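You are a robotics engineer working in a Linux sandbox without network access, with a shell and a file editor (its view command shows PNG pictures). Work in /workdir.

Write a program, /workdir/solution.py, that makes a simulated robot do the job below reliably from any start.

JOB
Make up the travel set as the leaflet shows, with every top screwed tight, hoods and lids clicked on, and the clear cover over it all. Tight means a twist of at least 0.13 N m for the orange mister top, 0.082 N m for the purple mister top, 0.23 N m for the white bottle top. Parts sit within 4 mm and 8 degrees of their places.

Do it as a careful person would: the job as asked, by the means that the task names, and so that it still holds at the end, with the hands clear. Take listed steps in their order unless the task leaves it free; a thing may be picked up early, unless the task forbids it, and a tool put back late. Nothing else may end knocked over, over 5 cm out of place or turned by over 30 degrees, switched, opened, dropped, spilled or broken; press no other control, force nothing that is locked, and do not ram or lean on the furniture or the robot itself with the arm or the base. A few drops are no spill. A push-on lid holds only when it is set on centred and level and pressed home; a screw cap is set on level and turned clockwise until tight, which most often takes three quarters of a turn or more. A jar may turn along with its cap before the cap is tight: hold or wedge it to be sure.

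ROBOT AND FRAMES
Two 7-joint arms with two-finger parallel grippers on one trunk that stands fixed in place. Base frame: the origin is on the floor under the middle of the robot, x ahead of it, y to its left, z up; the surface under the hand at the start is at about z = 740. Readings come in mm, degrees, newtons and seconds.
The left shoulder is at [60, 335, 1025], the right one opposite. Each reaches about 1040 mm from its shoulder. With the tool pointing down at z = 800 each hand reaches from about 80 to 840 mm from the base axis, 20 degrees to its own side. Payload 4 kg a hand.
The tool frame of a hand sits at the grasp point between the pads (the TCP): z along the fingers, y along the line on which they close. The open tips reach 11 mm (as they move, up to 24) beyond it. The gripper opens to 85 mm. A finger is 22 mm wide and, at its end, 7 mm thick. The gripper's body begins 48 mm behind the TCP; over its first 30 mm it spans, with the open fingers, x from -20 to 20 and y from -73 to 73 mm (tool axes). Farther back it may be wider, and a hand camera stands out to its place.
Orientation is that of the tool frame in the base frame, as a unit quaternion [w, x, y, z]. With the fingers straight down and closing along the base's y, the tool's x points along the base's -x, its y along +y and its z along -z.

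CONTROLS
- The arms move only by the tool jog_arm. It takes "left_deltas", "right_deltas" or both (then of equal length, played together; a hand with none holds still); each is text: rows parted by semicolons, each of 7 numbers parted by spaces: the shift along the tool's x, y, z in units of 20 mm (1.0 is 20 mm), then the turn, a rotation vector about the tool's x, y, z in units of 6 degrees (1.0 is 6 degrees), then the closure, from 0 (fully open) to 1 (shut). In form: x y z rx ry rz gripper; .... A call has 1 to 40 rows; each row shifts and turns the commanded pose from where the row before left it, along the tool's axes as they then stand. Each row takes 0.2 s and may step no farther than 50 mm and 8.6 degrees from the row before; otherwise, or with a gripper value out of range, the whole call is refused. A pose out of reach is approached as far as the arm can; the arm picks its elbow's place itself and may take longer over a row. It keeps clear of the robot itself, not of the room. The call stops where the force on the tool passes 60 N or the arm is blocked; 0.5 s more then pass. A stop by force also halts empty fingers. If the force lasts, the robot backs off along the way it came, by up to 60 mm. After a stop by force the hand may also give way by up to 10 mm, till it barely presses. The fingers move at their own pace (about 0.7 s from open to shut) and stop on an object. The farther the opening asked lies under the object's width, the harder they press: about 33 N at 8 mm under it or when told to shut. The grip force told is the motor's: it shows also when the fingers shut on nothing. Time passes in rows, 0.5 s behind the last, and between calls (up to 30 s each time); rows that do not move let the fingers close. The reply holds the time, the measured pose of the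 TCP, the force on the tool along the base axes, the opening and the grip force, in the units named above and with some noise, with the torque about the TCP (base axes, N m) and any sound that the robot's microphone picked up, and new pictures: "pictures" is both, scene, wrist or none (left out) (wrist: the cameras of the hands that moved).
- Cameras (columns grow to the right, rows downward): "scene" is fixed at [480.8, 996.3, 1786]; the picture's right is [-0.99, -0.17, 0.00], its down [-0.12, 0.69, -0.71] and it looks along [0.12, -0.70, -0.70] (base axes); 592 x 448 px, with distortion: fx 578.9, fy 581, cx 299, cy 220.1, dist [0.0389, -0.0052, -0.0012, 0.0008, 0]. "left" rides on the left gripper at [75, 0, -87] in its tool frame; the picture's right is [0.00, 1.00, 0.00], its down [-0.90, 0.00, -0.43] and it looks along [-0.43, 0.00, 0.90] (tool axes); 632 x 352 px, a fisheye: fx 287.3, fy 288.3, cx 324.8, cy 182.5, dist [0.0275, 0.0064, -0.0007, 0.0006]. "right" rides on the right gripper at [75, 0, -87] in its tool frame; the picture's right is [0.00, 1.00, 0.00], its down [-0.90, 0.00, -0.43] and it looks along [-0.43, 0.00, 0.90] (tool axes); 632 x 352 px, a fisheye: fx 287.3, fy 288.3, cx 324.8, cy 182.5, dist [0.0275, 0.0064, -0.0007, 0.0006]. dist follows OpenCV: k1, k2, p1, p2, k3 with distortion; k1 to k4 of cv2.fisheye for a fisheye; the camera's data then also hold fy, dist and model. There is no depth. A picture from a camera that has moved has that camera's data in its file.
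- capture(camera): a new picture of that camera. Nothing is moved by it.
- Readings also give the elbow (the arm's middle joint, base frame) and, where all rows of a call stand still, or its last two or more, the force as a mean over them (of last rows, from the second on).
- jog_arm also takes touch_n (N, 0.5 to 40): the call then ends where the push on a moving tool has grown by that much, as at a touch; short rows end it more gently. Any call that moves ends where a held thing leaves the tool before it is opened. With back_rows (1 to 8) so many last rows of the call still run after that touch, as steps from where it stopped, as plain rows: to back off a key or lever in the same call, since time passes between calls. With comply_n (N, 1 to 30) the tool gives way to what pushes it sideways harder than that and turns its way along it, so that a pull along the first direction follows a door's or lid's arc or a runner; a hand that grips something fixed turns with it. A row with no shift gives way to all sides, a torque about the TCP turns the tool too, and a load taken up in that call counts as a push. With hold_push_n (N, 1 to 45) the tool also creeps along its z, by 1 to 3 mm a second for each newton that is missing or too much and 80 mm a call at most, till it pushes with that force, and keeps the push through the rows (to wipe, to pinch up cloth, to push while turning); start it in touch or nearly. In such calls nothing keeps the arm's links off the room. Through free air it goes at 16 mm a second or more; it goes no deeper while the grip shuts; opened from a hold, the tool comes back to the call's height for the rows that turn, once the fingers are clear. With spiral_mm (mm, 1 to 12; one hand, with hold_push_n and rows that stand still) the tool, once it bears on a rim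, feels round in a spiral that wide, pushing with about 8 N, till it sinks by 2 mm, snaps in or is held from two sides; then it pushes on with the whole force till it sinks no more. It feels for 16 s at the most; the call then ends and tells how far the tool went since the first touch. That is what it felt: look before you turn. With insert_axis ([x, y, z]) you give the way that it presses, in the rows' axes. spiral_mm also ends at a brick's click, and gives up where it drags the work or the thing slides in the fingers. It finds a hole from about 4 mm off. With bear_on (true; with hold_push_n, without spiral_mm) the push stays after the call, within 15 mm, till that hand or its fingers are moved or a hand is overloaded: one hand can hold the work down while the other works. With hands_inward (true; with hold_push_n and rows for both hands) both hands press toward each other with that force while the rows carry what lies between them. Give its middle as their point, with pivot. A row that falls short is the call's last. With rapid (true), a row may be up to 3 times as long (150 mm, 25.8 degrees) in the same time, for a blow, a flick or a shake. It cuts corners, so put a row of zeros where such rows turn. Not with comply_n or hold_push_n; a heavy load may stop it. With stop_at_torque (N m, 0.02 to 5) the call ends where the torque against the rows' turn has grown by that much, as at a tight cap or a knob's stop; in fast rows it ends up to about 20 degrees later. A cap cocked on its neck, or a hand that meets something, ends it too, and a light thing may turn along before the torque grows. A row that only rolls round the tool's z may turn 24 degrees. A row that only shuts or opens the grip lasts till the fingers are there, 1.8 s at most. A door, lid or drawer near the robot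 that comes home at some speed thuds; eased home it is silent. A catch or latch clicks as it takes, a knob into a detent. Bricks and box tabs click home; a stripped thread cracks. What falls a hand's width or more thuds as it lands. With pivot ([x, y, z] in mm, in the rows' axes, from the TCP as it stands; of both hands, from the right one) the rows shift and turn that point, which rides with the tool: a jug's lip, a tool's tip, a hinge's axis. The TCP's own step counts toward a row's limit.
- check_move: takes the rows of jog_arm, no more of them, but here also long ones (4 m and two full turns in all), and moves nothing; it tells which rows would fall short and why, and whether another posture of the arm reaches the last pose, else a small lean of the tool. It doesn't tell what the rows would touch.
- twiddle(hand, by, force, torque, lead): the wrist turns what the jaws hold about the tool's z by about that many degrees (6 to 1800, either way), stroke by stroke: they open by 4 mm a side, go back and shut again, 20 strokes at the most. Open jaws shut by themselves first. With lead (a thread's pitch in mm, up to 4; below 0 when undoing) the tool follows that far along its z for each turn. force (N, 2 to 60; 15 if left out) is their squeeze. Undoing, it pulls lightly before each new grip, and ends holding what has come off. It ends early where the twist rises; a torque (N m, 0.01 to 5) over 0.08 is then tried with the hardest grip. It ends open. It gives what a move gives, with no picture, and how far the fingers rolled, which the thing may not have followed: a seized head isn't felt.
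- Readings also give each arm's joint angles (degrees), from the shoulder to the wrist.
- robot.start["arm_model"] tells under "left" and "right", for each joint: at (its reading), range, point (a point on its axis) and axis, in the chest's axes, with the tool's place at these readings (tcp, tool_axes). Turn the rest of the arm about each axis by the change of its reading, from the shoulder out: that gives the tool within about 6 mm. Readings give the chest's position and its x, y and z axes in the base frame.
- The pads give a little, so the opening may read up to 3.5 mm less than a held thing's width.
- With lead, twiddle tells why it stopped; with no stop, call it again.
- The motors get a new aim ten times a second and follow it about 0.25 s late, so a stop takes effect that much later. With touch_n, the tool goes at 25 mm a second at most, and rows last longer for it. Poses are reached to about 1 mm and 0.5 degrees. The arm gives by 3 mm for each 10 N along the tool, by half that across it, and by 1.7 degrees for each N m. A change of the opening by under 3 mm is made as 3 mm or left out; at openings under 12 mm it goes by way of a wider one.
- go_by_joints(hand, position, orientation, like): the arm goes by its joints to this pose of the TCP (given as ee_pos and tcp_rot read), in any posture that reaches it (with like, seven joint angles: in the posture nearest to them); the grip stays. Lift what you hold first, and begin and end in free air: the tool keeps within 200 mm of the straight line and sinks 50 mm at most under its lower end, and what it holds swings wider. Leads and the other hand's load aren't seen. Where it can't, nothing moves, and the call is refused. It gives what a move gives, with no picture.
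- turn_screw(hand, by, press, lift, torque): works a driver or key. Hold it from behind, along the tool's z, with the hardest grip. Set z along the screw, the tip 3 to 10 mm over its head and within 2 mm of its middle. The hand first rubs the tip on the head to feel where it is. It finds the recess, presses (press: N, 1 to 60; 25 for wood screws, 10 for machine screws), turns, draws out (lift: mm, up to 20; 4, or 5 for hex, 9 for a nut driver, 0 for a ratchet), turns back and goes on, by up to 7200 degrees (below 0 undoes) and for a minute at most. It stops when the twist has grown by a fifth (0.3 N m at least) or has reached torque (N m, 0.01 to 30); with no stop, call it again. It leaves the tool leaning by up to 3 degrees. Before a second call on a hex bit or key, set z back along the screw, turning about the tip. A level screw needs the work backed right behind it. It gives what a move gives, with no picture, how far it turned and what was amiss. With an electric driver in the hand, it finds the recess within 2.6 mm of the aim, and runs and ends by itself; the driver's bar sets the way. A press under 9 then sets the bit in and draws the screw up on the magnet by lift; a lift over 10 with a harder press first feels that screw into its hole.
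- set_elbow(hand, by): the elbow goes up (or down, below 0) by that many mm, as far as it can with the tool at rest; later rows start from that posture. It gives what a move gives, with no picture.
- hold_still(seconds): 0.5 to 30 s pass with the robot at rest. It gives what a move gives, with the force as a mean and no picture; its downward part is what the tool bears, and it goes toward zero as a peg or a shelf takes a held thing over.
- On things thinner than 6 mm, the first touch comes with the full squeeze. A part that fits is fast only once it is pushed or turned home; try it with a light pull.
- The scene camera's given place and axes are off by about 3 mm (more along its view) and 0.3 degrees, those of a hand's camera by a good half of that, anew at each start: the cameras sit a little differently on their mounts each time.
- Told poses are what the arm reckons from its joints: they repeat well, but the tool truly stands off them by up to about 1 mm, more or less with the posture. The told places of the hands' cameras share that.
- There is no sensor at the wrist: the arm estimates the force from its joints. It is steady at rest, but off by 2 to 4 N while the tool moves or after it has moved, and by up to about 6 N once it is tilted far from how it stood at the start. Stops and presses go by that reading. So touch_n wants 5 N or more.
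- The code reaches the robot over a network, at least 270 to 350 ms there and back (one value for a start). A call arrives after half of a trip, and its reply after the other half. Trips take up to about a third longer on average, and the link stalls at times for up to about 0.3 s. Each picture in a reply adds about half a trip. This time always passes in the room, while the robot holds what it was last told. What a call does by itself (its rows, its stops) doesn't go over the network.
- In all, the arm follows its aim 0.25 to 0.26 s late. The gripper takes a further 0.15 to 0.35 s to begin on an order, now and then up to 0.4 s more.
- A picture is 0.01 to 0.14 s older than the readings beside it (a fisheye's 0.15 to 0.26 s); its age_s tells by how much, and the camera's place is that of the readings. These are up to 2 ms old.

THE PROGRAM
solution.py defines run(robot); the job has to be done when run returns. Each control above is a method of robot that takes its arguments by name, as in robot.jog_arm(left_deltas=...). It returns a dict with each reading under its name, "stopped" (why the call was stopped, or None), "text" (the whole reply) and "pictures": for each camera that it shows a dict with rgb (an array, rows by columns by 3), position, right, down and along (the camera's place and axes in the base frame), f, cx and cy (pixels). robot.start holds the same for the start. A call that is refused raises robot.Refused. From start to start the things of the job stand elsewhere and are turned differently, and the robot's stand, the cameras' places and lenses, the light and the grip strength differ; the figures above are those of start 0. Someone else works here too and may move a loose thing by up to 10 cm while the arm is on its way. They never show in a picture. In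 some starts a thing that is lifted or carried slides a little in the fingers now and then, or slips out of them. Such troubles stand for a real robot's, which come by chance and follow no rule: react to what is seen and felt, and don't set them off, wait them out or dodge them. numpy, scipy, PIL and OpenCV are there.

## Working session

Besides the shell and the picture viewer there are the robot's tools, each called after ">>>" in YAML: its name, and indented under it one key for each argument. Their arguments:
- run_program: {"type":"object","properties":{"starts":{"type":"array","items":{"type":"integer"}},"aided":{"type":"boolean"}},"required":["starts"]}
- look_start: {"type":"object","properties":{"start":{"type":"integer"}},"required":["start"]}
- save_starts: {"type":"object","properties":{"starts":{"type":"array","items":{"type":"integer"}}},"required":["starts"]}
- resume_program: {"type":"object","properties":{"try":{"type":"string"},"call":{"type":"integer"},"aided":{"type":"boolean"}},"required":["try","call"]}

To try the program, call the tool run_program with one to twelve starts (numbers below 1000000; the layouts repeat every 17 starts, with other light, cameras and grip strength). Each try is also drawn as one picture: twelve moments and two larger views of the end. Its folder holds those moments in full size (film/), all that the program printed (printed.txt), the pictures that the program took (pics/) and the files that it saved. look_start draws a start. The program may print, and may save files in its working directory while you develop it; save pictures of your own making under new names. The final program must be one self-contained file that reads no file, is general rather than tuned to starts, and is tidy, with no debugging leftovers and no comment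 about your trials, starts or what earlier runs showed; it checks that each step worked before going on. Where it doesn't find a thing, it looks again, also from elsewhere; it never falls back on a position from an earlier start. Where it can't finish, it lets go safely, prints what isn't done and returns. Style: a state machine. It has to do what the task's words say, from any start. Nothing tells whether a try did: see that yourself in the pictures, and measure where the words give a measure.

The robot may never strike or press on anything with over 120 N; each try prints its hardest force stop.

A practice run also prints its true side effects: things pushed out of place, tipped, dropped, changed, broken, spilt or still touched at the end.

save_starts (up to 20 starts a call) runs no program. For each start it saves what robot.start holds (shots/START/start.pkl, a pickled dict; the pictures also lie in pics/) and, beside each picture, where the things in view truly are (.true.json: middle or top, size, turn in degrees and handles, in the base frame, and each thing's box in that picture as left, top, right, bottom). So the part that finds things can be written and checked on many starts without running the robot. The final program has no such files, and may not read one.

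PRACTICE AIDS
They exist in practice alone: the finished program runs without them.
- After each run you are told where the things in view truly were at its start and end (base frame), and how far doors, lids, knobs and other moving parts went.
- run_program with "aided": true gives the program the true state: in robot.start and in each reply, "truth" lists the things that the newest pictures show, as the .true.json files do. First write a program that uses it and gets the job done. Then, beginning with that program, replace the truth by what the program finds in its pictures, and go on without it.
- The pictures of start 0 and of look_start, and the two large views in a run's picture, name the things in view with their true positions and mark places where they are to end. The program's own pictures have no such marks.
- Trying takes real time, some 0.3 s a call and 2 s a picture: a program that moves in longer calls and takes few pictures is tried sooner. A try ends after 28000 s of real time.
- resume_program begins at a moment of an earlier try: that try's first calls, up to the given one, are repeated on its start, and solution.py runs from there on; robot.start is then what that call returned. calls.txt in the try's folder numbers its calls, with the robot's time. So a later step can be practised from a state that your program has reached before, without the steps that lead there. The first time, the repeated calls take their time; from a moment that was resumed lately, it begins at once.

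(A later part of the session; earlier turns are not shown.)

```bash
cd /workdir; cat dev/src/g_job.py
```

```text
# ----------------------------------------------------------------------------------------------- the job

# Where the cameras go to see the whole table, and how that round is varied (shift, heading) when it is made again.
SURVEY = {'right': ((560, -330), (560, -100), (730, -100), (730, -330)),
          'left': ((560, 370), (560, 120), (730, 120), (730, 370))}
SURVEY_VARIANTS = (((0, 0), 0), ((25, 60), 12), ((-25, -60), -12))
# How often a step may go wrong, and how often it may be planned, before it is given up.
TRIES, ROUNDS = 8, 20
# Degrees by which a hand gives for each N m.
GIVE = 1.7


def probes(rings):
    """Where a part is tried (ahead, aside): at the aim, and in rings round it while it stays on the rim."""
    return [np.zeros(2)] + [0.9 * ring * turn(360 * (i + (ring - 1) / 2) / (2 + 4 * ring))[:2, 0]
                            for ring in range(1, rings + 1) for i in range(2 + 4 * ring)]


@dataclass
class Progress:
    """How far the step at hand has come, and what that has taken."""
    set_in: bool = False
    fast: bool = False
    turned: float = 0.0
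    rounds: int = 0
    failures: int = 0


class Job:
    """The state machine. Each state is a method that returns the next one."""

    def __init__(self, robot):
        self.robot = robot
        reading = dict(robot.start)
        self.arms = {side: Arm(robot, side, reading) for side in HANDS}
        self.table = Table()
        self.todo, self.progress, self.surveys = list(STEPS), Progress(), 0
        self.arm = self.part = self.goal = self.plan = self.load = self.target = None

    @property
    def step(self):
        return self.todo[0]

    @property
    def grasp(self):
        return GRASPS[self.step.kind]

    @property
    def carried(self):
        return self.load.at(self.arm.tcp, self.arm.axes)

    def other(self, arm):
        return self.arms['left' if arm.side == 'right' else 'right']

    def standing(self, foot, xy=None):
        """The step's part, imagined upright and in line with the case, at its well or at another place."""
        return Thing(self.step.kind, self.table.well(self.step.well) if xy is None else xy, foot, self.table.case.yaw)

    def leaving(self, thing):
        """The hand's pose in which the load is where a thing stands."""
        heading = self.plan.leave.heading
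        if thing.kind in (COVER, SPATULA) and thing.upright:
            heading += wrap(thing.yaw - self.load.yaw - heading, 180)
        return self.load.pose(thing, heading)

    def run(self):
        state = self.survey
        while state:
            try:
                state = state()
            except (Trouble, self.robot.Refused) as trouble:
                print('%s: %s' % (state.__name__, trouble))
                self.progress.failures += 1
                left = TRIES - self.progress.failures
                state = self.recover if left > 0 else self.give_up if left > -3 else None
        print('Not done: ' + ', '.join(map(str, self.todo)) if self.todo else 'The travel set is made up.')

    # Finding and taking a part.

    def survey(self):
        """Looks over the whole table."""
        shift, heading = SURVEY_VARIANTS[self.surveys % len(SURVEY_VARIANTS)]
        self.surveys += 1
        views = []
        for side, places in SURVEY.items():
            arm = self.arms[side]
            self.other(arm).park()
            camera = attitude(heading, 25) @ CAMERA
            poses = [Pose(point(np.add(xy, shift), 1040) - camera, heading, 25).within_reach(side) for xy in places]
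            arm.travel(poses[0].at_height(TRAVEL_HEIGHT))
            seen = [arm.look(85, pose) for pose in poses]
            views += arm.calibrate(seen) if arm.white is None else seen
        self.table.read(views, [step.kind for step in self.todo[self.progress.set_in:]])
        return self.review if self.progress.set_in else self.choose

    def choose(self):
        """Picks the part for the step, and the hand and hold for it. A part that has gone astray comes first."""
        step, table, tilts = self.step, self.table, self.grasp.tilts
        self.progress.rounds += 1
        if self.progress.rounds > ROUNDS:
            return self.give_up
        self.goal = self.standing(step.seat)
        parts = sorted((part for part in table.loose if part.kind is step.kind),
                       key=lambda part: (not part.doubtful, part.in_order, apart(part.xy, self.goal.xy)))
        if not parts:
            raise Trouble('no %s is to be seen' % step.kind.name)
        options = [(part, () if part.in_order else tilts) for part in parts]
        for self.part, by_way_of in options + [(part, tilts) for part in parts if part.in_order]:
            if self.part.doubtful:
                return self.inspect
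            self.plan = plan_transfer(self.part, self.goal, table.things(self.part), by_way_of)
            if self.plan:
                self.arm = self.arms[self.plan.side]
                return self.approach
        raise Trouble('no hand has room or reach for the ' + step.kind.name)

    def inspect(self):
        """Looks at a doubtful part from close by. It may turn out to stand in its place."""
        step, table, middle = self.step, self.table, self.part.middle
        self.arm = arm = min(self.arms.values(), key=lambda arm: apart(middle, SHOULDERS[arm.side]))
        self.other(arm).park()
        poses = viewpoints(arm.side, self.part, table.things())
        arm.travel(poses[0].at_height(max(TRAVEL_HEIGHT, poses[0].grip[2])))
        was_fast, self.progress.fast = self.progress.fast, False
        part, goal = table.examine([arm.look(85, pose) for pose in poses], self.part), self.standing(step.seat)
        turned = wrap(part.yaw - goal.yaw, 180) if step.kind is SPATULA else 0
        askew = max(part.tilt, abs(turned)) > (20 if step.kind in HOODS else 10)
        if askew or apart(part.middle, goal.xy) > 4.5 or not -9 < part.foot - step.seat < 4.5:
            self.progress.turned = 0.0
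            return self.choose
        table.loose.remove(part)
        self.note_set_in(was_fast)
        return self.done if self.progress.fast else self.fasten

    def approach(self):
        """Goes over the part and measures its place."""
        arm, part, plan, table = self.arm, self.part, self.plan, self.table
        self.other(arm).park()
        if part.kind is COVER and plan.end is self.goal:
            # The cover hides most of the case once it is in the hand.
            arm.travel(plan.leave.at_height(TRAVEL_HEIGHT).shifted(-90 * plan.leave.ahead))
            table.refine_case(arm.look(85))
        hover = plan.take.at_height(part.highest + 22)
        sight = replace(hover, lean=float(np.clip(hover.lean, 5, 56)), roll=0.0)
        if sight.turn_to(hover).any():
            sight = sight.at_height(clear_height(sight, hover, self.grasp.wide, table.things(), margin=6))
        arm.travel(sight.at_height(max(TRAVEL_HEIGHT, sight.grip[2])))
        view = arm.look(self.grasp.wide)
        if not self.progress.failures and table.disturbed(view):
            raise Trouble('something has been moved')
        before = replace(part)
        table.locate(arm.look(sight.within_reach(arm.side)), part)
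        if apart(before.xy, part.xy) > 5:
            return self.choose
        swing = part.yaw - before.yaw if part.kind in (COVER, SPATULA) else 0.0
        if abs(part.tilt - 90) < 45:
            swing = wrap(azimuth(part.axis) - azimuth(before.axis))
        self.plan = replace(plan, take=plan.hold.pose(part, plan.take.heading + swing, plan.take.roll))
        return self.grip

    def grip(self):
        arm, grasp, part, take = self.arm, self.grasp, self.part, self.plan.take
        part.doubtful = True
        arm.line_up(take.at_height(arm.told.grip[2] - 2), 1.2)
        # The tips go right down to the table for a thin thing that lies there, or they would ride up on it.
        thin = part.kind in STICKS and part.highest < TABLE + 20
        if arm.move(take.shifted(-6 * thin * UP), pace=2.5 if thin else 5, touch_n=8) and arm.pose.grip[2] > take.grip[2] + 3 * thin:
            raise Trouble('the hand touched something on its way down')
        arm.move(grasp.width - grasp.squeeze, rest=1)
        if not arm.holding or abs(arm.opening - grasp.width) > 3:
            raise Trouble('the fingers did not close on the ' + part.kind.name)
        self.load = Load.gripped(part, arm.pose)
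        self.table.loose.remove(part)
        return self.deliver

    # Bringing it to its place.

    def deliver(self):
        return self.aim if self.plan.end is self.goal else self.set_down

    def carry(self, pose):
        """Lifts the load just clear of what is on the way, and brings it to a pose."""
        arm = self.arm
        arm.resync()
        start = arm.told
        height = max(start.grip[2], clear_height(start, pose, arm.opening, self.table.things(), self.load.surface))
        way = [start.toward(pose, share).at_height(height).within_reach(arm.side) for share in np.linspace(0, 1, 5)]
        lift, out, over = (end.at_height(min(height, end.grip[2] + rise))
                           for end, rise in ((start, 30), (start, straight_rise(self.load.kind)), (pose, 30)))
        arm.move(lift, pace=10)
        arm.move(out, *way, over, pose, pace=22, swing=5)

    def put_aside(self):
        """Finds a free place for a load that may have slid in the fingers, so that it can be taken anew."""
        plan = plan_setting_down(self.plan, self.load, self.carried, self.standing(self.step.seat), self.table.things())
        self.plan = plan or self.plan
        return self.deliver

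    def show(self):
        """Holds a long part that may have slid in the fingers up to the other hand's camera, which sees it from the side."""
        arm, viewer = self.arm, self.other(self.arm)
        inward = 1 if arm.side == 'right' else -1
        viewer.park()
        shown = Pose(np.array([600.0, 0.0, 980.0]), 25 * inward, self.plan.leave.lean)
        self.carry(shown)
        sights = [Pose(shown.grip + turn(heading) @ (-85, 0, -30), heading, 70) for heading in (-55 * inward, -80 * inward)]
        away = sights[0].shifted(-150 * sights[0].ahead)
        viewer.travel(away)
        views = [viewer.look(85, pose).without([arm]) for pose in sights]
        viewer.move(away)
        viewer.park()
        pivot = self.plan.hold.height
        part, support = fit_swung(views, self.carried, pivot, shown.heading)
        if support > 0.3:
            # Two cameras differ by a few mm, so a small shift says nothing.
            shift = part.centre(pivot) - self.carried.centre(pivot)
            shift *= np.abs(shift) < (3.0, 3.0, 4.0)
            self.load = Load.gripped(replace(part, xy=part.xy - shift[:2], foot=part.foot - shift[2]), arm.pose)
        return self.deliver

    def set_down(self):
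        """Leaves the load on the table."""
        end = self.plan.end
        pose = self.leaving(end)
        self.carry(pose.shifted(15 * UP))
        self.arm.move(pose.shifted(-8 * UP), pace=2.5, touch_n=6)
        part = settled(self.carried) if end.tilt < LYING else self.carried.resting(TABLE)
        self.let_go()
        self.table.loose.append(replace(part, doubtful=part.kind is not COVER))
        return self.choose

    def aim(self):
        """Looks at the load and at its place in one picture, from a little way back."""
        arm, step, table = self.arm, self.step, self.table
        pose = over = self.leaving(self.standing(step.rim + step.kind.tail + 6))
        if step.kind is not COVER:
            drop = over.grip[2] + 122 - step.rim
            back = min(step.kind.radius, 20) + 4 + drop * max(0.12, step.kind.radius / 115)
            pose = replace(over, lean=min(over.lean, 44)).shifted(-back * over.ahead)
        self.carry(pose.at_height(clear_height(pose, over, arm.opening, table.things(), self.load.surface, 5)))
        view, before = arm.look(), table.well(step.well)
        if not arm.holding:
            raise Trouble('the %s has left the fingers' % step.kind.name)
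        part, support = fit_part([view], self.carried, (1.5, 0.3, 0.5, 0.3, 1, 1),
                                 heading=arm.pose.heading, pivot=self.plan.hold.height)
        if support > 0.3:
            self.load = Load(part, view.tcp, view.tool)
        if step.kind is COVER:
            table.confirm_case(view)
        else:
            view = view.without([self.carried])
            table.refine_case(view)
        self.target = table.well(step.well)
        if apart(self.target, before) > 12:
            return self.aim
        for below in table.in_well(step.well)[-1:]:
            if below.kind is not MISTER:
                seen, support = fit_part([view], below, (0.5, 0.5, 0.5, 2, 2, 0), (4, 3, 2, 1.5))
                if support < 0.25:
                    raise Trouble('the %s is not in its well' % below.kind.name)
                self.target = seen.top[:2]
        return self.insert

    def insert(self):
        """Lowers the load into its place, and feels about for it if it stays on the rim."""
        arm, step = self.arm, self.step
        arm.sounds.clear()
        above = self.leaving(self.standing(step.rim + 3, self.target))
        arm.line_up(above.at_height(arm.told.grip[2]), 1.0, self.load.foot)
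        if arm.told.grip[2] > above.grip[2] + 12 and arm.move(above, pace=5, touch_n=7):
            raise Trouble('the %s touched something on its way down' % step.kind.name)
        for probe in probes(self.grasp.rings + (self.progress.failures > 1)):
            xy = self.target + turn(above.heading)[:2, :2] @ probe
            arm.line_up(self.leaving(self.standing(step.rim + 2.5, xy)), 0.35, self.load.foot)
            bottom = arm.told.shifted((step.seat - 3 - self.carried.foot) * UP)
            arm.move(bottom, pace=2.5, touch_n=6)
            if step.seat + 2.5 < self.carried.foot < step.rim - 3:
                arm.move(bottom.shifted(-8 * UP), pace=2.5, touch_n=9)
            if self.carried.foot < step.seat + 3:
                return self.press if step.home and not step.twist else self.release
            arm.move(arm.told.shifted(6 * UP), pace=6)
        raise Trouble('the %s does not go in' % step.kind.name)

    def push_home(self, limit, slipped):
        """Pushes down in small steps till something clicks, the force has reached a limit, or slipped() holds."""
        arm, start = self.arm, self.arm.told
        for depth in range(3, 70, 3):
            if arm.heard_click or arm.push > limit or slipped():
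                break
            arm.move(start.shifted(-depth * (UP + 0.15 * start.ahead)), rest=2)
        arm.move(start, pace=8)

    def press(self):
        self.push_home(28, lambda: self.carried.foot < self.step.home - 3)
        return self.release

    def let_go(self):
        self.arm.resync()
        self.arm.move(self.grasp.loose, rest=1)
        self.load = None
        self.arm.move(self.arm.told.shifted(30 * UP), pace=10)

    def release(self):
        self.let_go()
        self.note_set_in(self.arm.heard_click and not self.step.twist)
        return self.check if self.progress.fast else self.fasten

    def note_set_in(self, fast):
        self.part = self.standing(self.step.seat)
        self.table.placed.append((self.step.well, self.part))
        self.progress.set_in, self.progress.fast = True, fast or self.step.home is None

    # Making it fast.

    def fasten(self):
        return self.screw if self.step.twist else self.press_with_tips

    def press_with_tips(self):
        """Presses a hood or a lid home with the tips of the shut fingers."""
        part, things = self.part, self.table.things()
        hold = Hold(25, part.kind.height + 20)
        options = [(*best_pose(side, part, hold, 0, things), side) for side in HANDS]
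        _, pose, side = max(options, key=lambda option: option[0])
        if pose is None:
            raise Trouble('no hand has room or reach for the ' + part.kind.name)
        self.arm = arm = self.arms[side]
        self.other(arm).park()
        arm.travel(pose.at_height(TRAVEL_HEIGHT))
        view = arm.look(self.grasp.wide, pose.at_height(part.top[2] + 30).within_reach(side))
        seen, _ = fit_part([view], part, (3, 3, 1, 1, 1, 0), (8, 5, 3, 2))
        pose = pose.over(seen.top).shifted(4.8 * pose.ahead)
        arm.move(0)
        arm.line_up(pose.at_height(part.top[2] + 24), 0.8)
        arm.sounds.clear()
        arm.move(pose.at_height(part.top[2] + 8), pace=2.5, touch_n=6)
        self.push_home(52, lambda: arm.pose.grip[2] < part.top[2] + 6)
        arm.move(arm.told.shifted(15 * UP), self.grasp.wide)
        self.progress.fast = arm.heard_click
        if not self.progress.fast:
            raise Trouble('the %s has not clicked on' % part.kind.name)
        return self.check

    def screw(self):
        """One hand holds the bottle and feels the twist, the other turns the top stroke by stroke."""
        step, grasp, table, top = self.step, self.grasp, self.table, self.part
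        side, first, last, hold = plan_screwing(top, table.case, table.things())
        self.arm = arm = self.arms[side]
        holder = self.other(arm)
        aside = first.heading - hold.heading
        entry = first.toward(last, np.clip((aside - math.copysign(95, aside)) / (first.heading - last.heading), 0, 1))
        holder.park()
        arm.travel(entry.at_height(1000).shifted(-200 * entry.ahead))
        self.hold_bottle(holder, hold)

        arm.move(grasp.wide, entry.at_height(TRAVEL_HEIGHT).within_reach(side))
        view = arm.look(entry.at_height(top.top[2] + 22).within_reach(side))
        seen, support = fit_part([view], top, (3, 3, 1, 0.5, 0.5, 0), (8, 5, 3, 2))
        if support < 0.25:
            raise Trouble('the %s is not on its bottle' % step.kind.name)
        entry, first, last = (pose.over(seen.centre(10)) for pose in (entry, first, last))
        arm.resync()
        if arm.move(grasp.loose, entry, pace=5, touch_n=8):
            raise Trouble('the hand touched something on its way down')
        self.progress.fast = self.turn_tight(holder, first, last)

        arm.move(entry)
        arm.rise()
        arm.move(arm.told.shifted(-150 * entry.ahead + 40 * UP))
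        holder.move(45, rest=1)
        holder.park()
        if not self.progress.fast:
            raise Trouble('the %s does not get tight' % step.kind.name)
        return self.check

    def hold_bottle(self, holder, hold):
        table = self.table
        bottle = table.in_well(self.step.well)[0]
        holder.travel(hold.at_height(TRAVEL_HEIGHT).shifted(-60 * hold.ahead))
        before = bottle.xy
        table.refine_case(holder.look(85, hold.at_height(900).shifted(-40 * hold.ahead)))
        if apart(before, bottle.xy) > 10:
            raise Trouble('the case has been moved')
        hold = hold.shifted(point(bottle.xy - before, 0))
        width = GRASPS[bottle.kind].width
        holder.move(width + 9)
        holder.line_up(hold.at_height(885), 0.8)
        if holder.move(hold, pace=5, touch_n=8):
            raise Trouble('the hand touched something on its way down')
        holder.move(width - 9, rest=1)
        if not holder.holding:
            raise Trouble('the fingers did not close on the ' + bottle.kind.name)

    def turn_tight(self, holder, first, last):
        """Makes strokes till two in a row have twisted the holding hand hard enough. Returns whether they did."""
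        arm, step, grasp, progress = self.arm, self.step, self.grasp, self.progress
        at_rest, stroke, twists, tight = holder.pose.heading, first.heading - last.heading, [], 0
        while len(twists) * stroke < 800 and tight < 2:
            sunk = (step.seat - step.home) * min(1.0, progress.turned / 450) * UP
            arm.move(grasp.loose, first.shifted(-sunk))
            arm.resync(0.6)
            arm.move(first.shifted(-sunk), grasp.width - grasp.squeeze, first.shifted(-sunk - 3 * UP),
                     last.shifted(-sunk - 4 * UP), swing=6, rest=2)
            if not (arm.holding and holder.holding):
                raise Trouble('the %s or its bottle has left the fingers' % step.kind.name)
            progress.turned += stroke
            twists.append(wrap(at_rest - holder.pose.heading) / GIVE)
            twist = twists[-1] - min(0.0, np.median(twists))
            tight = tight + 1 if twist > max(1.25 * step.twist, 0.25) and progress.turned > 300 else 0
        arm.move(last.shifted(-sunk), grasp.loose)
        return tight == 2

    # Making sure.

    def check(self):
        """Makes sure by a look from above that the part stands in its place."""
        arm, step, part = self.arm, self.step, self.part
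        part.foot = step.home or step.seat
        pose = Pose(point(part.xy, max(part.top[2] + 30, 900)), bearing(arm.side, part.xy), 37)
        if step.kind is COVER:
            pose = self.plan.leave.at_height(930)
            if arm.parked:
                self.other(arm).park()
                arm.travel(pose.at_height(TRAVEL_HEIGHT))
        arm.rise(pose.grip[2])
        view = arm.look(self.grasp.wide + 10, pose.within_reach(arm.side))
        if step.kind is not COVER:
            self.table.refine_case(view)
        if stands_in_place(view, part):
            return self.done
        if step.kind is COVER:
            raise Trouble('the cover does not sit on the case')
        return self.review

    def review(self):
        """Has a closer look taken at a part that was set in, but may not have stayed there."""
        if self.step.kind is COVER:
            return self.check
        self.table.placed.pop()
        self.table.loose.append(self.part)
        self.part.doubtful, self.progress.set_in = True, False
        return self.inspect

    def done(self):
        print('done:', self.step)
        self.part.foot = self.step.home or self.step.seat
        self.todo.pop(0)
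        self.progress = Progress()
        self.table.refuted.clear()
        return self.choose if self.todo else self.finish

    # After trouble, and at the end.

    def recover(self):
        if self.load and self.arm.holding:
            return self.put_aside if self.step.kind.foot == TABLE else self.show
        self.load = None
        self.clear_hands()
        return self.survey

    def clear_hands(self):
        for arm in sorted(self.arms.values(), key=lambda arm: -arm.pose.grip[2]):
            if not arm.parked:
                arm.resync()
                arm.move(arm.opening + 7 if arm.holding else max(arm.opening, arm.width), rest=1)
                arm.park()

    def give_up(self):
        if self.load and self.arm.holding:
            self.put_aside()
            if self.plan.end is self.goal:
                self.plan = replace(self.plan, leave=self.plan.take, end=self.part)
            self.set_down()
        return self.finish

    def finish(self):
        self.clear_hands()


def run(robot):
    Job(robot).run()
```

```bash
cd /workdir; cat dev/src/a_head.py dev/src/e_arm.py
```

```text
"""Makes up the travel set: bottles, tops, hoods, pots, lids and tools go into the case, the cover over them.

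Lengths are in mm, angles in degrees, forces in N. A hand's attitude is given by its heading (where the
fingers point, seen from above), its lean from the vertical and its roll about the heading.
"""
import copy
import functools
import itertools
import math
from dataclasses import dataclass, replace

import cv2
import numpy as np
from scipy.spatial import cKDTree
from scipy.spatial.transform import Rotation

TABLE, TABLE_EDGE = 740.0, 495.0
UP = np.array([0.0, 0.0, 1.0])
HANDS = ('left', 'right')
TRAVEL_HEIGHT = 950.0


class Trouble(Exception):
    """A step did not go as it should."""


# ---------------------------------------------------------------------------------------------- geometry

def turn(angle):
    c, s = math.cos(math.radians(angle)), math.sin(math.radians(angle))
    return np.array([[c, -s, 0.0], [s, c, 0.0], [0.0, 0.0, 1.0]])


def attitude(heading, lean, roll=0.0):
    """Tool axes, with the camera on the upper, far side of the fingers."""
    (c, cr), (s, sr) = np.cos(np.radians((lean, roll))), np.sin(np.radians((lean, roll)))
    return turn(heading) @ np.array([[c, 0.0, s], [-s * sr, -cr, c * sr], [s * cr, -sr, -c * cr]])


def swung(axis):
    """The shortest rotation that brings the vertical onto an axis."""
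    spin, c, s = turn(azimuth(axis)), axis[2], math.hypot(axis[0], axis[1])
    return spin @ np.array([[c, 0.0, s], [0.0, 1.0, 0.0], [-s, 0.0, c]]) @ spin.T


def pitch_of(axis, heading):
    """How far an axis leans from the vertical toward a heading."""
    return math.degrees(math.atan2(turn(heading)[:, 0] @ axis, axis[2]))


def azimuth(vector):
    return math.degrees(math.atan2(vector[1], vector[0]))


def unit(vectors):
    return vectors / (np.linalg.norm(vectors, axis=-1, keepdims=True) + 1e-9)


def wrap(angle, period=360.0):
    return (angle + period / 2) % period - period / 2


def point(xy, z):
    return np.array([xy[0], xy[1], z], float)


def apart(a, b):
    return math.hypot(a[0] - b[0], a[1] - b[1])


def circle(radius, height, count=48):
    """Points of a level circle round the z axis, and the tangents at them."""
    a = np.linspace(0, 2 * np.pi, count, endpoint=False)
    c, s = np.cos(a), np.sin(a)
    return np.stack([radius * c, radius * s, np.full(count, float(height))], 1), np.stack([-s, c, 0 * a], 1)


def line(a, b, pitch=3.0):
    """Points along a straight edge, short of its ends, and the tangents at them."""
    a, b = np.array(a, float), np.array(b, float)
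    length = np.linalg.norm(b - a)
    t = np.linspace(1.2, length - 1.2, max(2, int(length / pitch)))[:, None] / length
    return a + t * (b - a), np.tile((b - a) / length, (len(t), 1))


def joined(edges):
    return np.vstack([e[0] for e in edges]), np.vstack([e[1] for e in edges])


def rectangle(length, width, height, pitch=3.0):
    corners = [(u * length / 2, v * width / 2, height) for u, v in ((-1, -1), (1, -1), (1, 1), (-1, 1))]
    return joined([line(corners[i - 1], corners[i], pitch) for i in range(4)])


# ----------------------------------------------------------------------------------------------- gripper

# The point between the finger tips lies this far beyond the TCP. The camera's place is given from that point.
GRIP_DEPTH = 12.0
CAMERA = np.array([75.0, 0.0, -87.0 - GRIP_DEPTH])


def finger_links(opening):
    """The links of one finger: outline in the tool's (y, z) plane and half width along x."""
    y = opening / 2
    tip = math.sqrt(57.5 ** 2 - (y - 5.7) ** 2) - 33
    swing = math.radians(40) - math.asin((y - 5.7) / 57.5)
    elbow = np.array([30.6 + 31.8 * math.cos(swing - 0.13), -83.5 + 31.8 * math.sin(swing - 0.13)])
    knuckle = np.array([y + 25.5, tip - 51])
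    inner = np.array([y + 7.5, tip - 44.5])
    return [
        ([(y, tip), (y + 7.3, tip), (y + 7.3, tip - 38), (y, tip - 38)], 11.0),
        ([(y + 7, tip - 17), (y + 12, tip - 22), (y + 15, tip - 36), (y + 7, tip - 38)], 9.0),
        ([(y + 2, tip - 38), (y + 14, tip - 36), knuckle + (3, 5.5), knuckle + (6, 0), knuckle + (0, -6),
          inner + (-4, -6)], 13.5),
        ([knuckle + (0, 6), knuckle + (6, 2), elbow + (6, 0), elbow + (-6, 0), knuckle + (-6, 0)], 10.0),
        ([inner + (0, 6), inner + (6, 2), (19, -79), (7, -77), inner + (-6, 2)], 19.5),
        ([elbow + (6, 0), (37, -90), (25, -83), elbow + (-4, 5)], 10.0)]


def finger_corners(opening):
    """Corner points, in the tool frame, of each link of both fingers."""
    return [np.array([(x, side * y, z) for y, z in outline for x in (-half, half)])
            for outline, half in finger_links(opening) for side in (-1, 1)]


def prism(outline, half, pitch=6.0):
    """Points (a, b, c) on a prism: its outline is given in (a, b), and c runs from -half to half."""
    outline = np.array(outline, float)
    rim = np.vstack([np.linspace(a, b, math.ceil(apart(a, b) / pitch), endpoint=False)
                     for a, b in zip(outline, np.roll(outline, -1, 0))])
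    return np.vstack([np.column_stack([rim, np.full(len(rim), c)]) for c in np.linspace(-half, half, 2 + int(half / 6))])


@functools.cache
def hand_points(opening):
    """Points, in the tool frame, all over the fingers, the body, the wrist and the camera."""
    palm = ([(-22, -48), (22, -48), (38, -78), (38, -96), (-38, -96), (-38, -78)], 19.0)
    fittings = (([(-55, -78), (-30, -78), (-30, -118), (-55, -118)], 18.0),
                ([(62, -95), (91, -80), (101, -100), (72, -114), (38, -124), (38, -112)], 14.0),
                ([(38, -136), (84, -136), (84, -160), (38, -160)], 46.0))
    parts = [prism(*link)[:, (2, 0, 1)] * (1, side, 1) for link in finger_links(opening) for side in (-1, 1)]
    parts += [prism(*palm)[:, (2, 0, 1)]] + [prism(*fitting)[:, (0, 2, 1)] for fitting in fittings]
    parts += [circle(38 if z > -190 else 48, z, 24)[0] for z in range(-96, -330, -14)]
    return np.vstack(parts)


# ------------------------------------------------------------------------------------------------ moving

SHOULDERS = {'left': np.array([60.0, 335.0, 1025.0]), 'right': np.array([60.0, -335.0, 1025.0])}
REACH, FULL_REACH, UPPER_ARM, FOREARM, WRIST_BEND = 712.0, 724.0, 420.0, 314.0, 108.0


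def bearing(side, xy):
    return azimuth(xy[:2] - SHOULDERS[side][:2])


@dataclass(frozen=True, eq=False)
class Pose:
    """Where the point between the finger tips is, and the hand's attitude."""
    grip: np.ndarray
    heading: float
    lean: float
    roll: float = 0.0

    @classmethod
    def of(cls, tcp, axes):
        heading = azimuth(axes[:, 1]) + 90
        x, _, z = turn(heading)[:, 0] @ axes
        return cls(tcp + GRIP_DEPTH * axes[:, 2], wrap(heading), azimuth((x, z)), -math.degrees(math.asin(axes[2, 1])))

    @property
    def axes(self):
        return attitude(self.heading, self.lean, self.roll)

    @property
    def tcp(self):
        return self.grip - GRIP_DEPTH * self.axes[:, 2]

    @property
    def ahead(self):
        return turn(self.heading)[:, 0]

    def shifted(self, shift):
        return replace(self, grip=self.grip + shift)

    def over(self, xy):
        return replace(self, grip=point(xy, self.grip[2]))

    def at_height(self, z):
        return replace(self, grip=point(self.grip, z))

    def turn_to(self, other):
        """The changes of heading, lean and roll on the way to another pose. A wide turn goes by the front."""
        swing = wrap(other.heading - self.heading)
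        swing = swing if abs(swing) < 120 else wrap(other.heading) - wrap(self.heading)
        return np.array([swing, other.lean - self.lean, other.roll - self.roll])

    def toward(self, other, share):
        return Pose(self.grip + share * (other.grip - self.grip),
                    *((self.heading, self.lean, self.roll) + share * self.turn_to(other)))

    def arm_line(self, side):
        """From a shoulder to the wrist."""
        return self.tcp - 309.5 * self.axes[:, 2] - SHOULDERS[side]

    def spare(self, side, reach=REACH):
        """How much is left of an arm's range here. It is less than 0 if the arm can't take this pose."""
        line = self.arm_line(side)
        length = np.linalg.norm(line)
        at_wrist = math.acos(np.clip((FOREARM ** 2 + length ** 2 - UPPER_ARM ** 2) / (2 * FOREARM * length), -1, 1))
        bend = math.degrees(math.acos(self.axes[:, 2] @ unit(line)) - at_wrist)
        return min(reach - length, 2 * (length - 300), 4 * (WRIST_BEND - bend))

    def within_reach(self, side):
        """The same pose, leaned forward and drawn toward the shoulder as far as need be."""
        pose = replace(self, lean=max(self.lean, min(0.0, 0.4 * (self.grip[2] - 960))))
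        x, y, z = pose.arm_line(side)
        share = min(1.0, math.sqrt(REACH ** 2 - z ** 2) / math.hypot(x, y))
        return pose.shifted((share - 1) * np.array([x, y, 0.0]))


PARKED = {'left': Pose(np.array([400.0, 450.0, 1040.0]), 20, 10),
          'right': Pose(np.array([400.0, -450.0, 1040.0]), -20, 10)}


class Arm:
    """One arm with its gripper and camera. It keeps track of the pose that it was last told."""

    def __init__(self, robot, side, reading):
        self.robot, self.side, self.reading = robot, side, reading
        self.width = min(85.0, self.opening)
        self.told_tcp, self.told_axes = self.tcp, self.axes
        self.parked, self.sounds = False, []
        self.camera_offset, self.white = np.zeros(3), None

    def read(self, name):
        return np.array(self.reading['%s_%s' % (self.side, name)], float)

    @property
    def tcp(self):
        return self.read('ee_pos')

    @property
    def axes(self):
        return Rotation.from_quat(np.roll(self.read('tcp_rot'), -1)).as_matrix()

    @property
    def pose(self):
        return Pose.of(self.tcp, self.axes)

    @property
    def told(self):
        return Pose.of(self.told_tcp, self.told_axes)

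    @property
    def opening(self):
        return float(self.read('opening'))

    @property
    def push(self):
        return self.read('wrist_force')[2]

    @property
    def holding(self):
        return self.opening > self.width + 1.8

    @property
    def heard_click(self):
        return any('snap' in text or 'click' in text for text in self.sounds)

    def hulls(self):
        """Sets of points whose convex hulls cover the fingers."""
        return [self.tcp + corners @ self.axes.T for corners in finger_corners(self.opening)]

    def resync(self, share=1.0):
        """Takes the measured pose for the told one, so that the next move makes up for the difference."""
        error = Rotation.from_matrix(self.axes @ self.told_axes.T).as_rotvec()
        self.told_tcp = self.told_tcp + share * (self.tcp - self.told_tcp)
        self.told_axes = Rotation.from_rotvec(share * error).as_matrix() @ self.told_axes

    def _note(self, reply):
        self.reading.clear()
        self.reading.update(reply)
        self.sounds += [text for text in reply['text'].splitlines() if text.startswith('heard')]

    def move(self, *stages, pace=35.0, swing=7.5, rest=0, **options):
        """Goes through stages, each a pose or an opening. Returns whether a touch, if allowed for, ended the move."""
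        self.parked = False
        rows = []
        for stage in stages:
            if isinstance(stage, Pose):
                start = self.told
                angle = np.linalg.norm(start.turn_to(stage))
                count = max(1, math.ceil(max(np.linalg.norm(stage.grip - start.grip) / pace, angle / swing)))
                rows += [self._row(start.toward(stage, (i + 1) / count)) for i in range(count)]
            else:
                self.width = min(85.0, max(0.0, stage))
                rows.append(self._row())
        rows += [self._row()] * rest
        for first in range(0, len(rows), 40):
            self._note(self.robot.jog_arm(**{self.side + '_deltas': '; '.join(rows[first:first + 40])}, **options))
            stopped = self.reading['stopped']
            if stopped or 'out of reach' in self.reading['text']:
                self.resync()
                if stopped and 'touch_n' in options and 'held thing left' not in stopped:
                    return True
                raise Trouble('the %s arm stopped: %s' % (self.side, stopped or 'out of reach'))
        return False

    def _row(self, pose=None):
        row = np.zeros(6)
        if pose is not None:
            row[:3] = self.told_axes.T @ (pose.tcp - self.told_tcp) / 20
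            row[3:] = Rotation.from_matrix(self.told_axes.T @ pose.axes).as_rotvec(degrees=True) / 6
            self.told_tcp, self.told_axes = pose.tcp, pose.axes
        return ' '.join('%.5f' % value for value in (*row, 1 - self.width / 85))

    def line_up(self, pose, tolerance, spot=(0.0, 0.0, GRIP_DEPTH)):
        """Comes down to a pose again and again, till a spot (tool frame) is where it should be, seen from above."""
        for _ in range(6):
            self.move(pose.shifted(8 * UP), pose, pace=8)
            if apart(self.tcp + self.axes @ spot, pose.tcp + pose.axes @ spot) < tolerance:
                return
            self.resync(0.75)

    def rise(self, height=TRAVEL_HEIGHT):
        """Goes straight up out of the work, and on to a height at which nothing is in the way."""
        self.resync()
        if self.told.grip[2] < height - 5:
            heights = np.arange(self.told.grip[2], height, 30)[1:]
            self.move(*(self.told.at_height(z).within_reach(self.side) for z in (*heights, height)))

    def travel(self, pose):
        """A long move through free air, into a posture that suits the work."""
        self.rise()
        self.parked = False
        first_joint = (1 if self.side == 'right' else -1) * bearing(self.side, pose.grip) - 35
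        for lean in np.linspace(pose.lean, 20, 4):
            pose = replace(pose, lean=lean).within_reach(self.side)
            try:
                self._note(self.robot.go_by_joints(
                    hand=self.side, position=pose.tcp.tolist(), like=[first_joint, 40, -60, 100, 70, 45, -60],
                    orientation=np.roll(Rotation.from_matrix(pose.axes).as_quat(), 1).tolist()))
                break
            except self.robot.Refused:
                self.move(self.told.toward(PARKED[self.side], 0.3).within_reach(self.side))
        else:
            raise Trouble('the %s arm finds no way' % self.side)
        self.resync()
        if self.reading['stopped']:
            raise Trouble('the %s arm stopped: %s' % (self.side, self.reading['stopped']))

    def park(self):
        if not self.parked:
            self.travel(PARKED[self.side])
            self.parked = True

    def look(self, *stages):
        """Takes a picture, at rest at the end of a move."""
        self.move(*stages, rest=2, pictures='wrist')
        pictures = self.reading.get('pictures') or {}
        if self.side not in pictures:
            pictures = self.robot.capture(camera=self.side)['pictures']
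        return View(pictures[self.side], self.tcp, self.axes, self.opening, self.camera_offset, self.white)

    def calibrate(self, views):
        """Learns the camera's true place and its colour cast from some views, and gives them back corrected."""
        self.camera_offset, self.white = camera_offset(views), np.median([view.table for view in views], 0)
        return [View(view.picture, view.tcp, view.tool, view.opening, self.camera_offset, self.white) for view in views]


class Load:
    """A part as it sits in a hand, in the tool's frame."""

    def __init__(self, part, tcp, axes):
        self.kind, self.surface = part.kind, (part.surface() - tcp) @ axes
        self.foot, self.axis = axes.T @ (part.centre() - tcp), axes.T @ part.axis
        self.yaw = part.yaw - Pose.of(tcp, axes).heading

    @classmethod
    def gripped(cls, part, pose):
        """A part that the fingers have closed on, and so have brought into the plane midway between them."""
        across, axis = pose.axes[:, 1], np.array(part.axis)
        middle = part.middle - across * (across @ (part.middle - pose.grip))
        yaw = pose.heading + 90 if part.kind is SPATULA else part.yaw
        return cls(Thing.about(part.kind, middle, unit(axis - across * (across @ axis)), yaw), pose.tcp, pose.axes)

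    def at(self, tcp, axes):
        foot = tcp + axes @ self.foot
        return Thing(self.kind, foot[:2], foot[2], self.yaw + Pose.of(tcp, axes).heading, tuple(axes @ self.axis))

    def pose(self, thing, heading, roll=0.0):
        """The hand's pose in which the part is where a thing stands."""
        lean = wrap(math.degrees(math.atan2(self.axis[0], -self.axis[2])) - pitch_of(thing.axis, heading))
        return Pose(thing.centre() - attitude(heading, lean, roll) @ (self.foot - (0, 0, GRIP_DEPTH)), heading, lean, roll)
```

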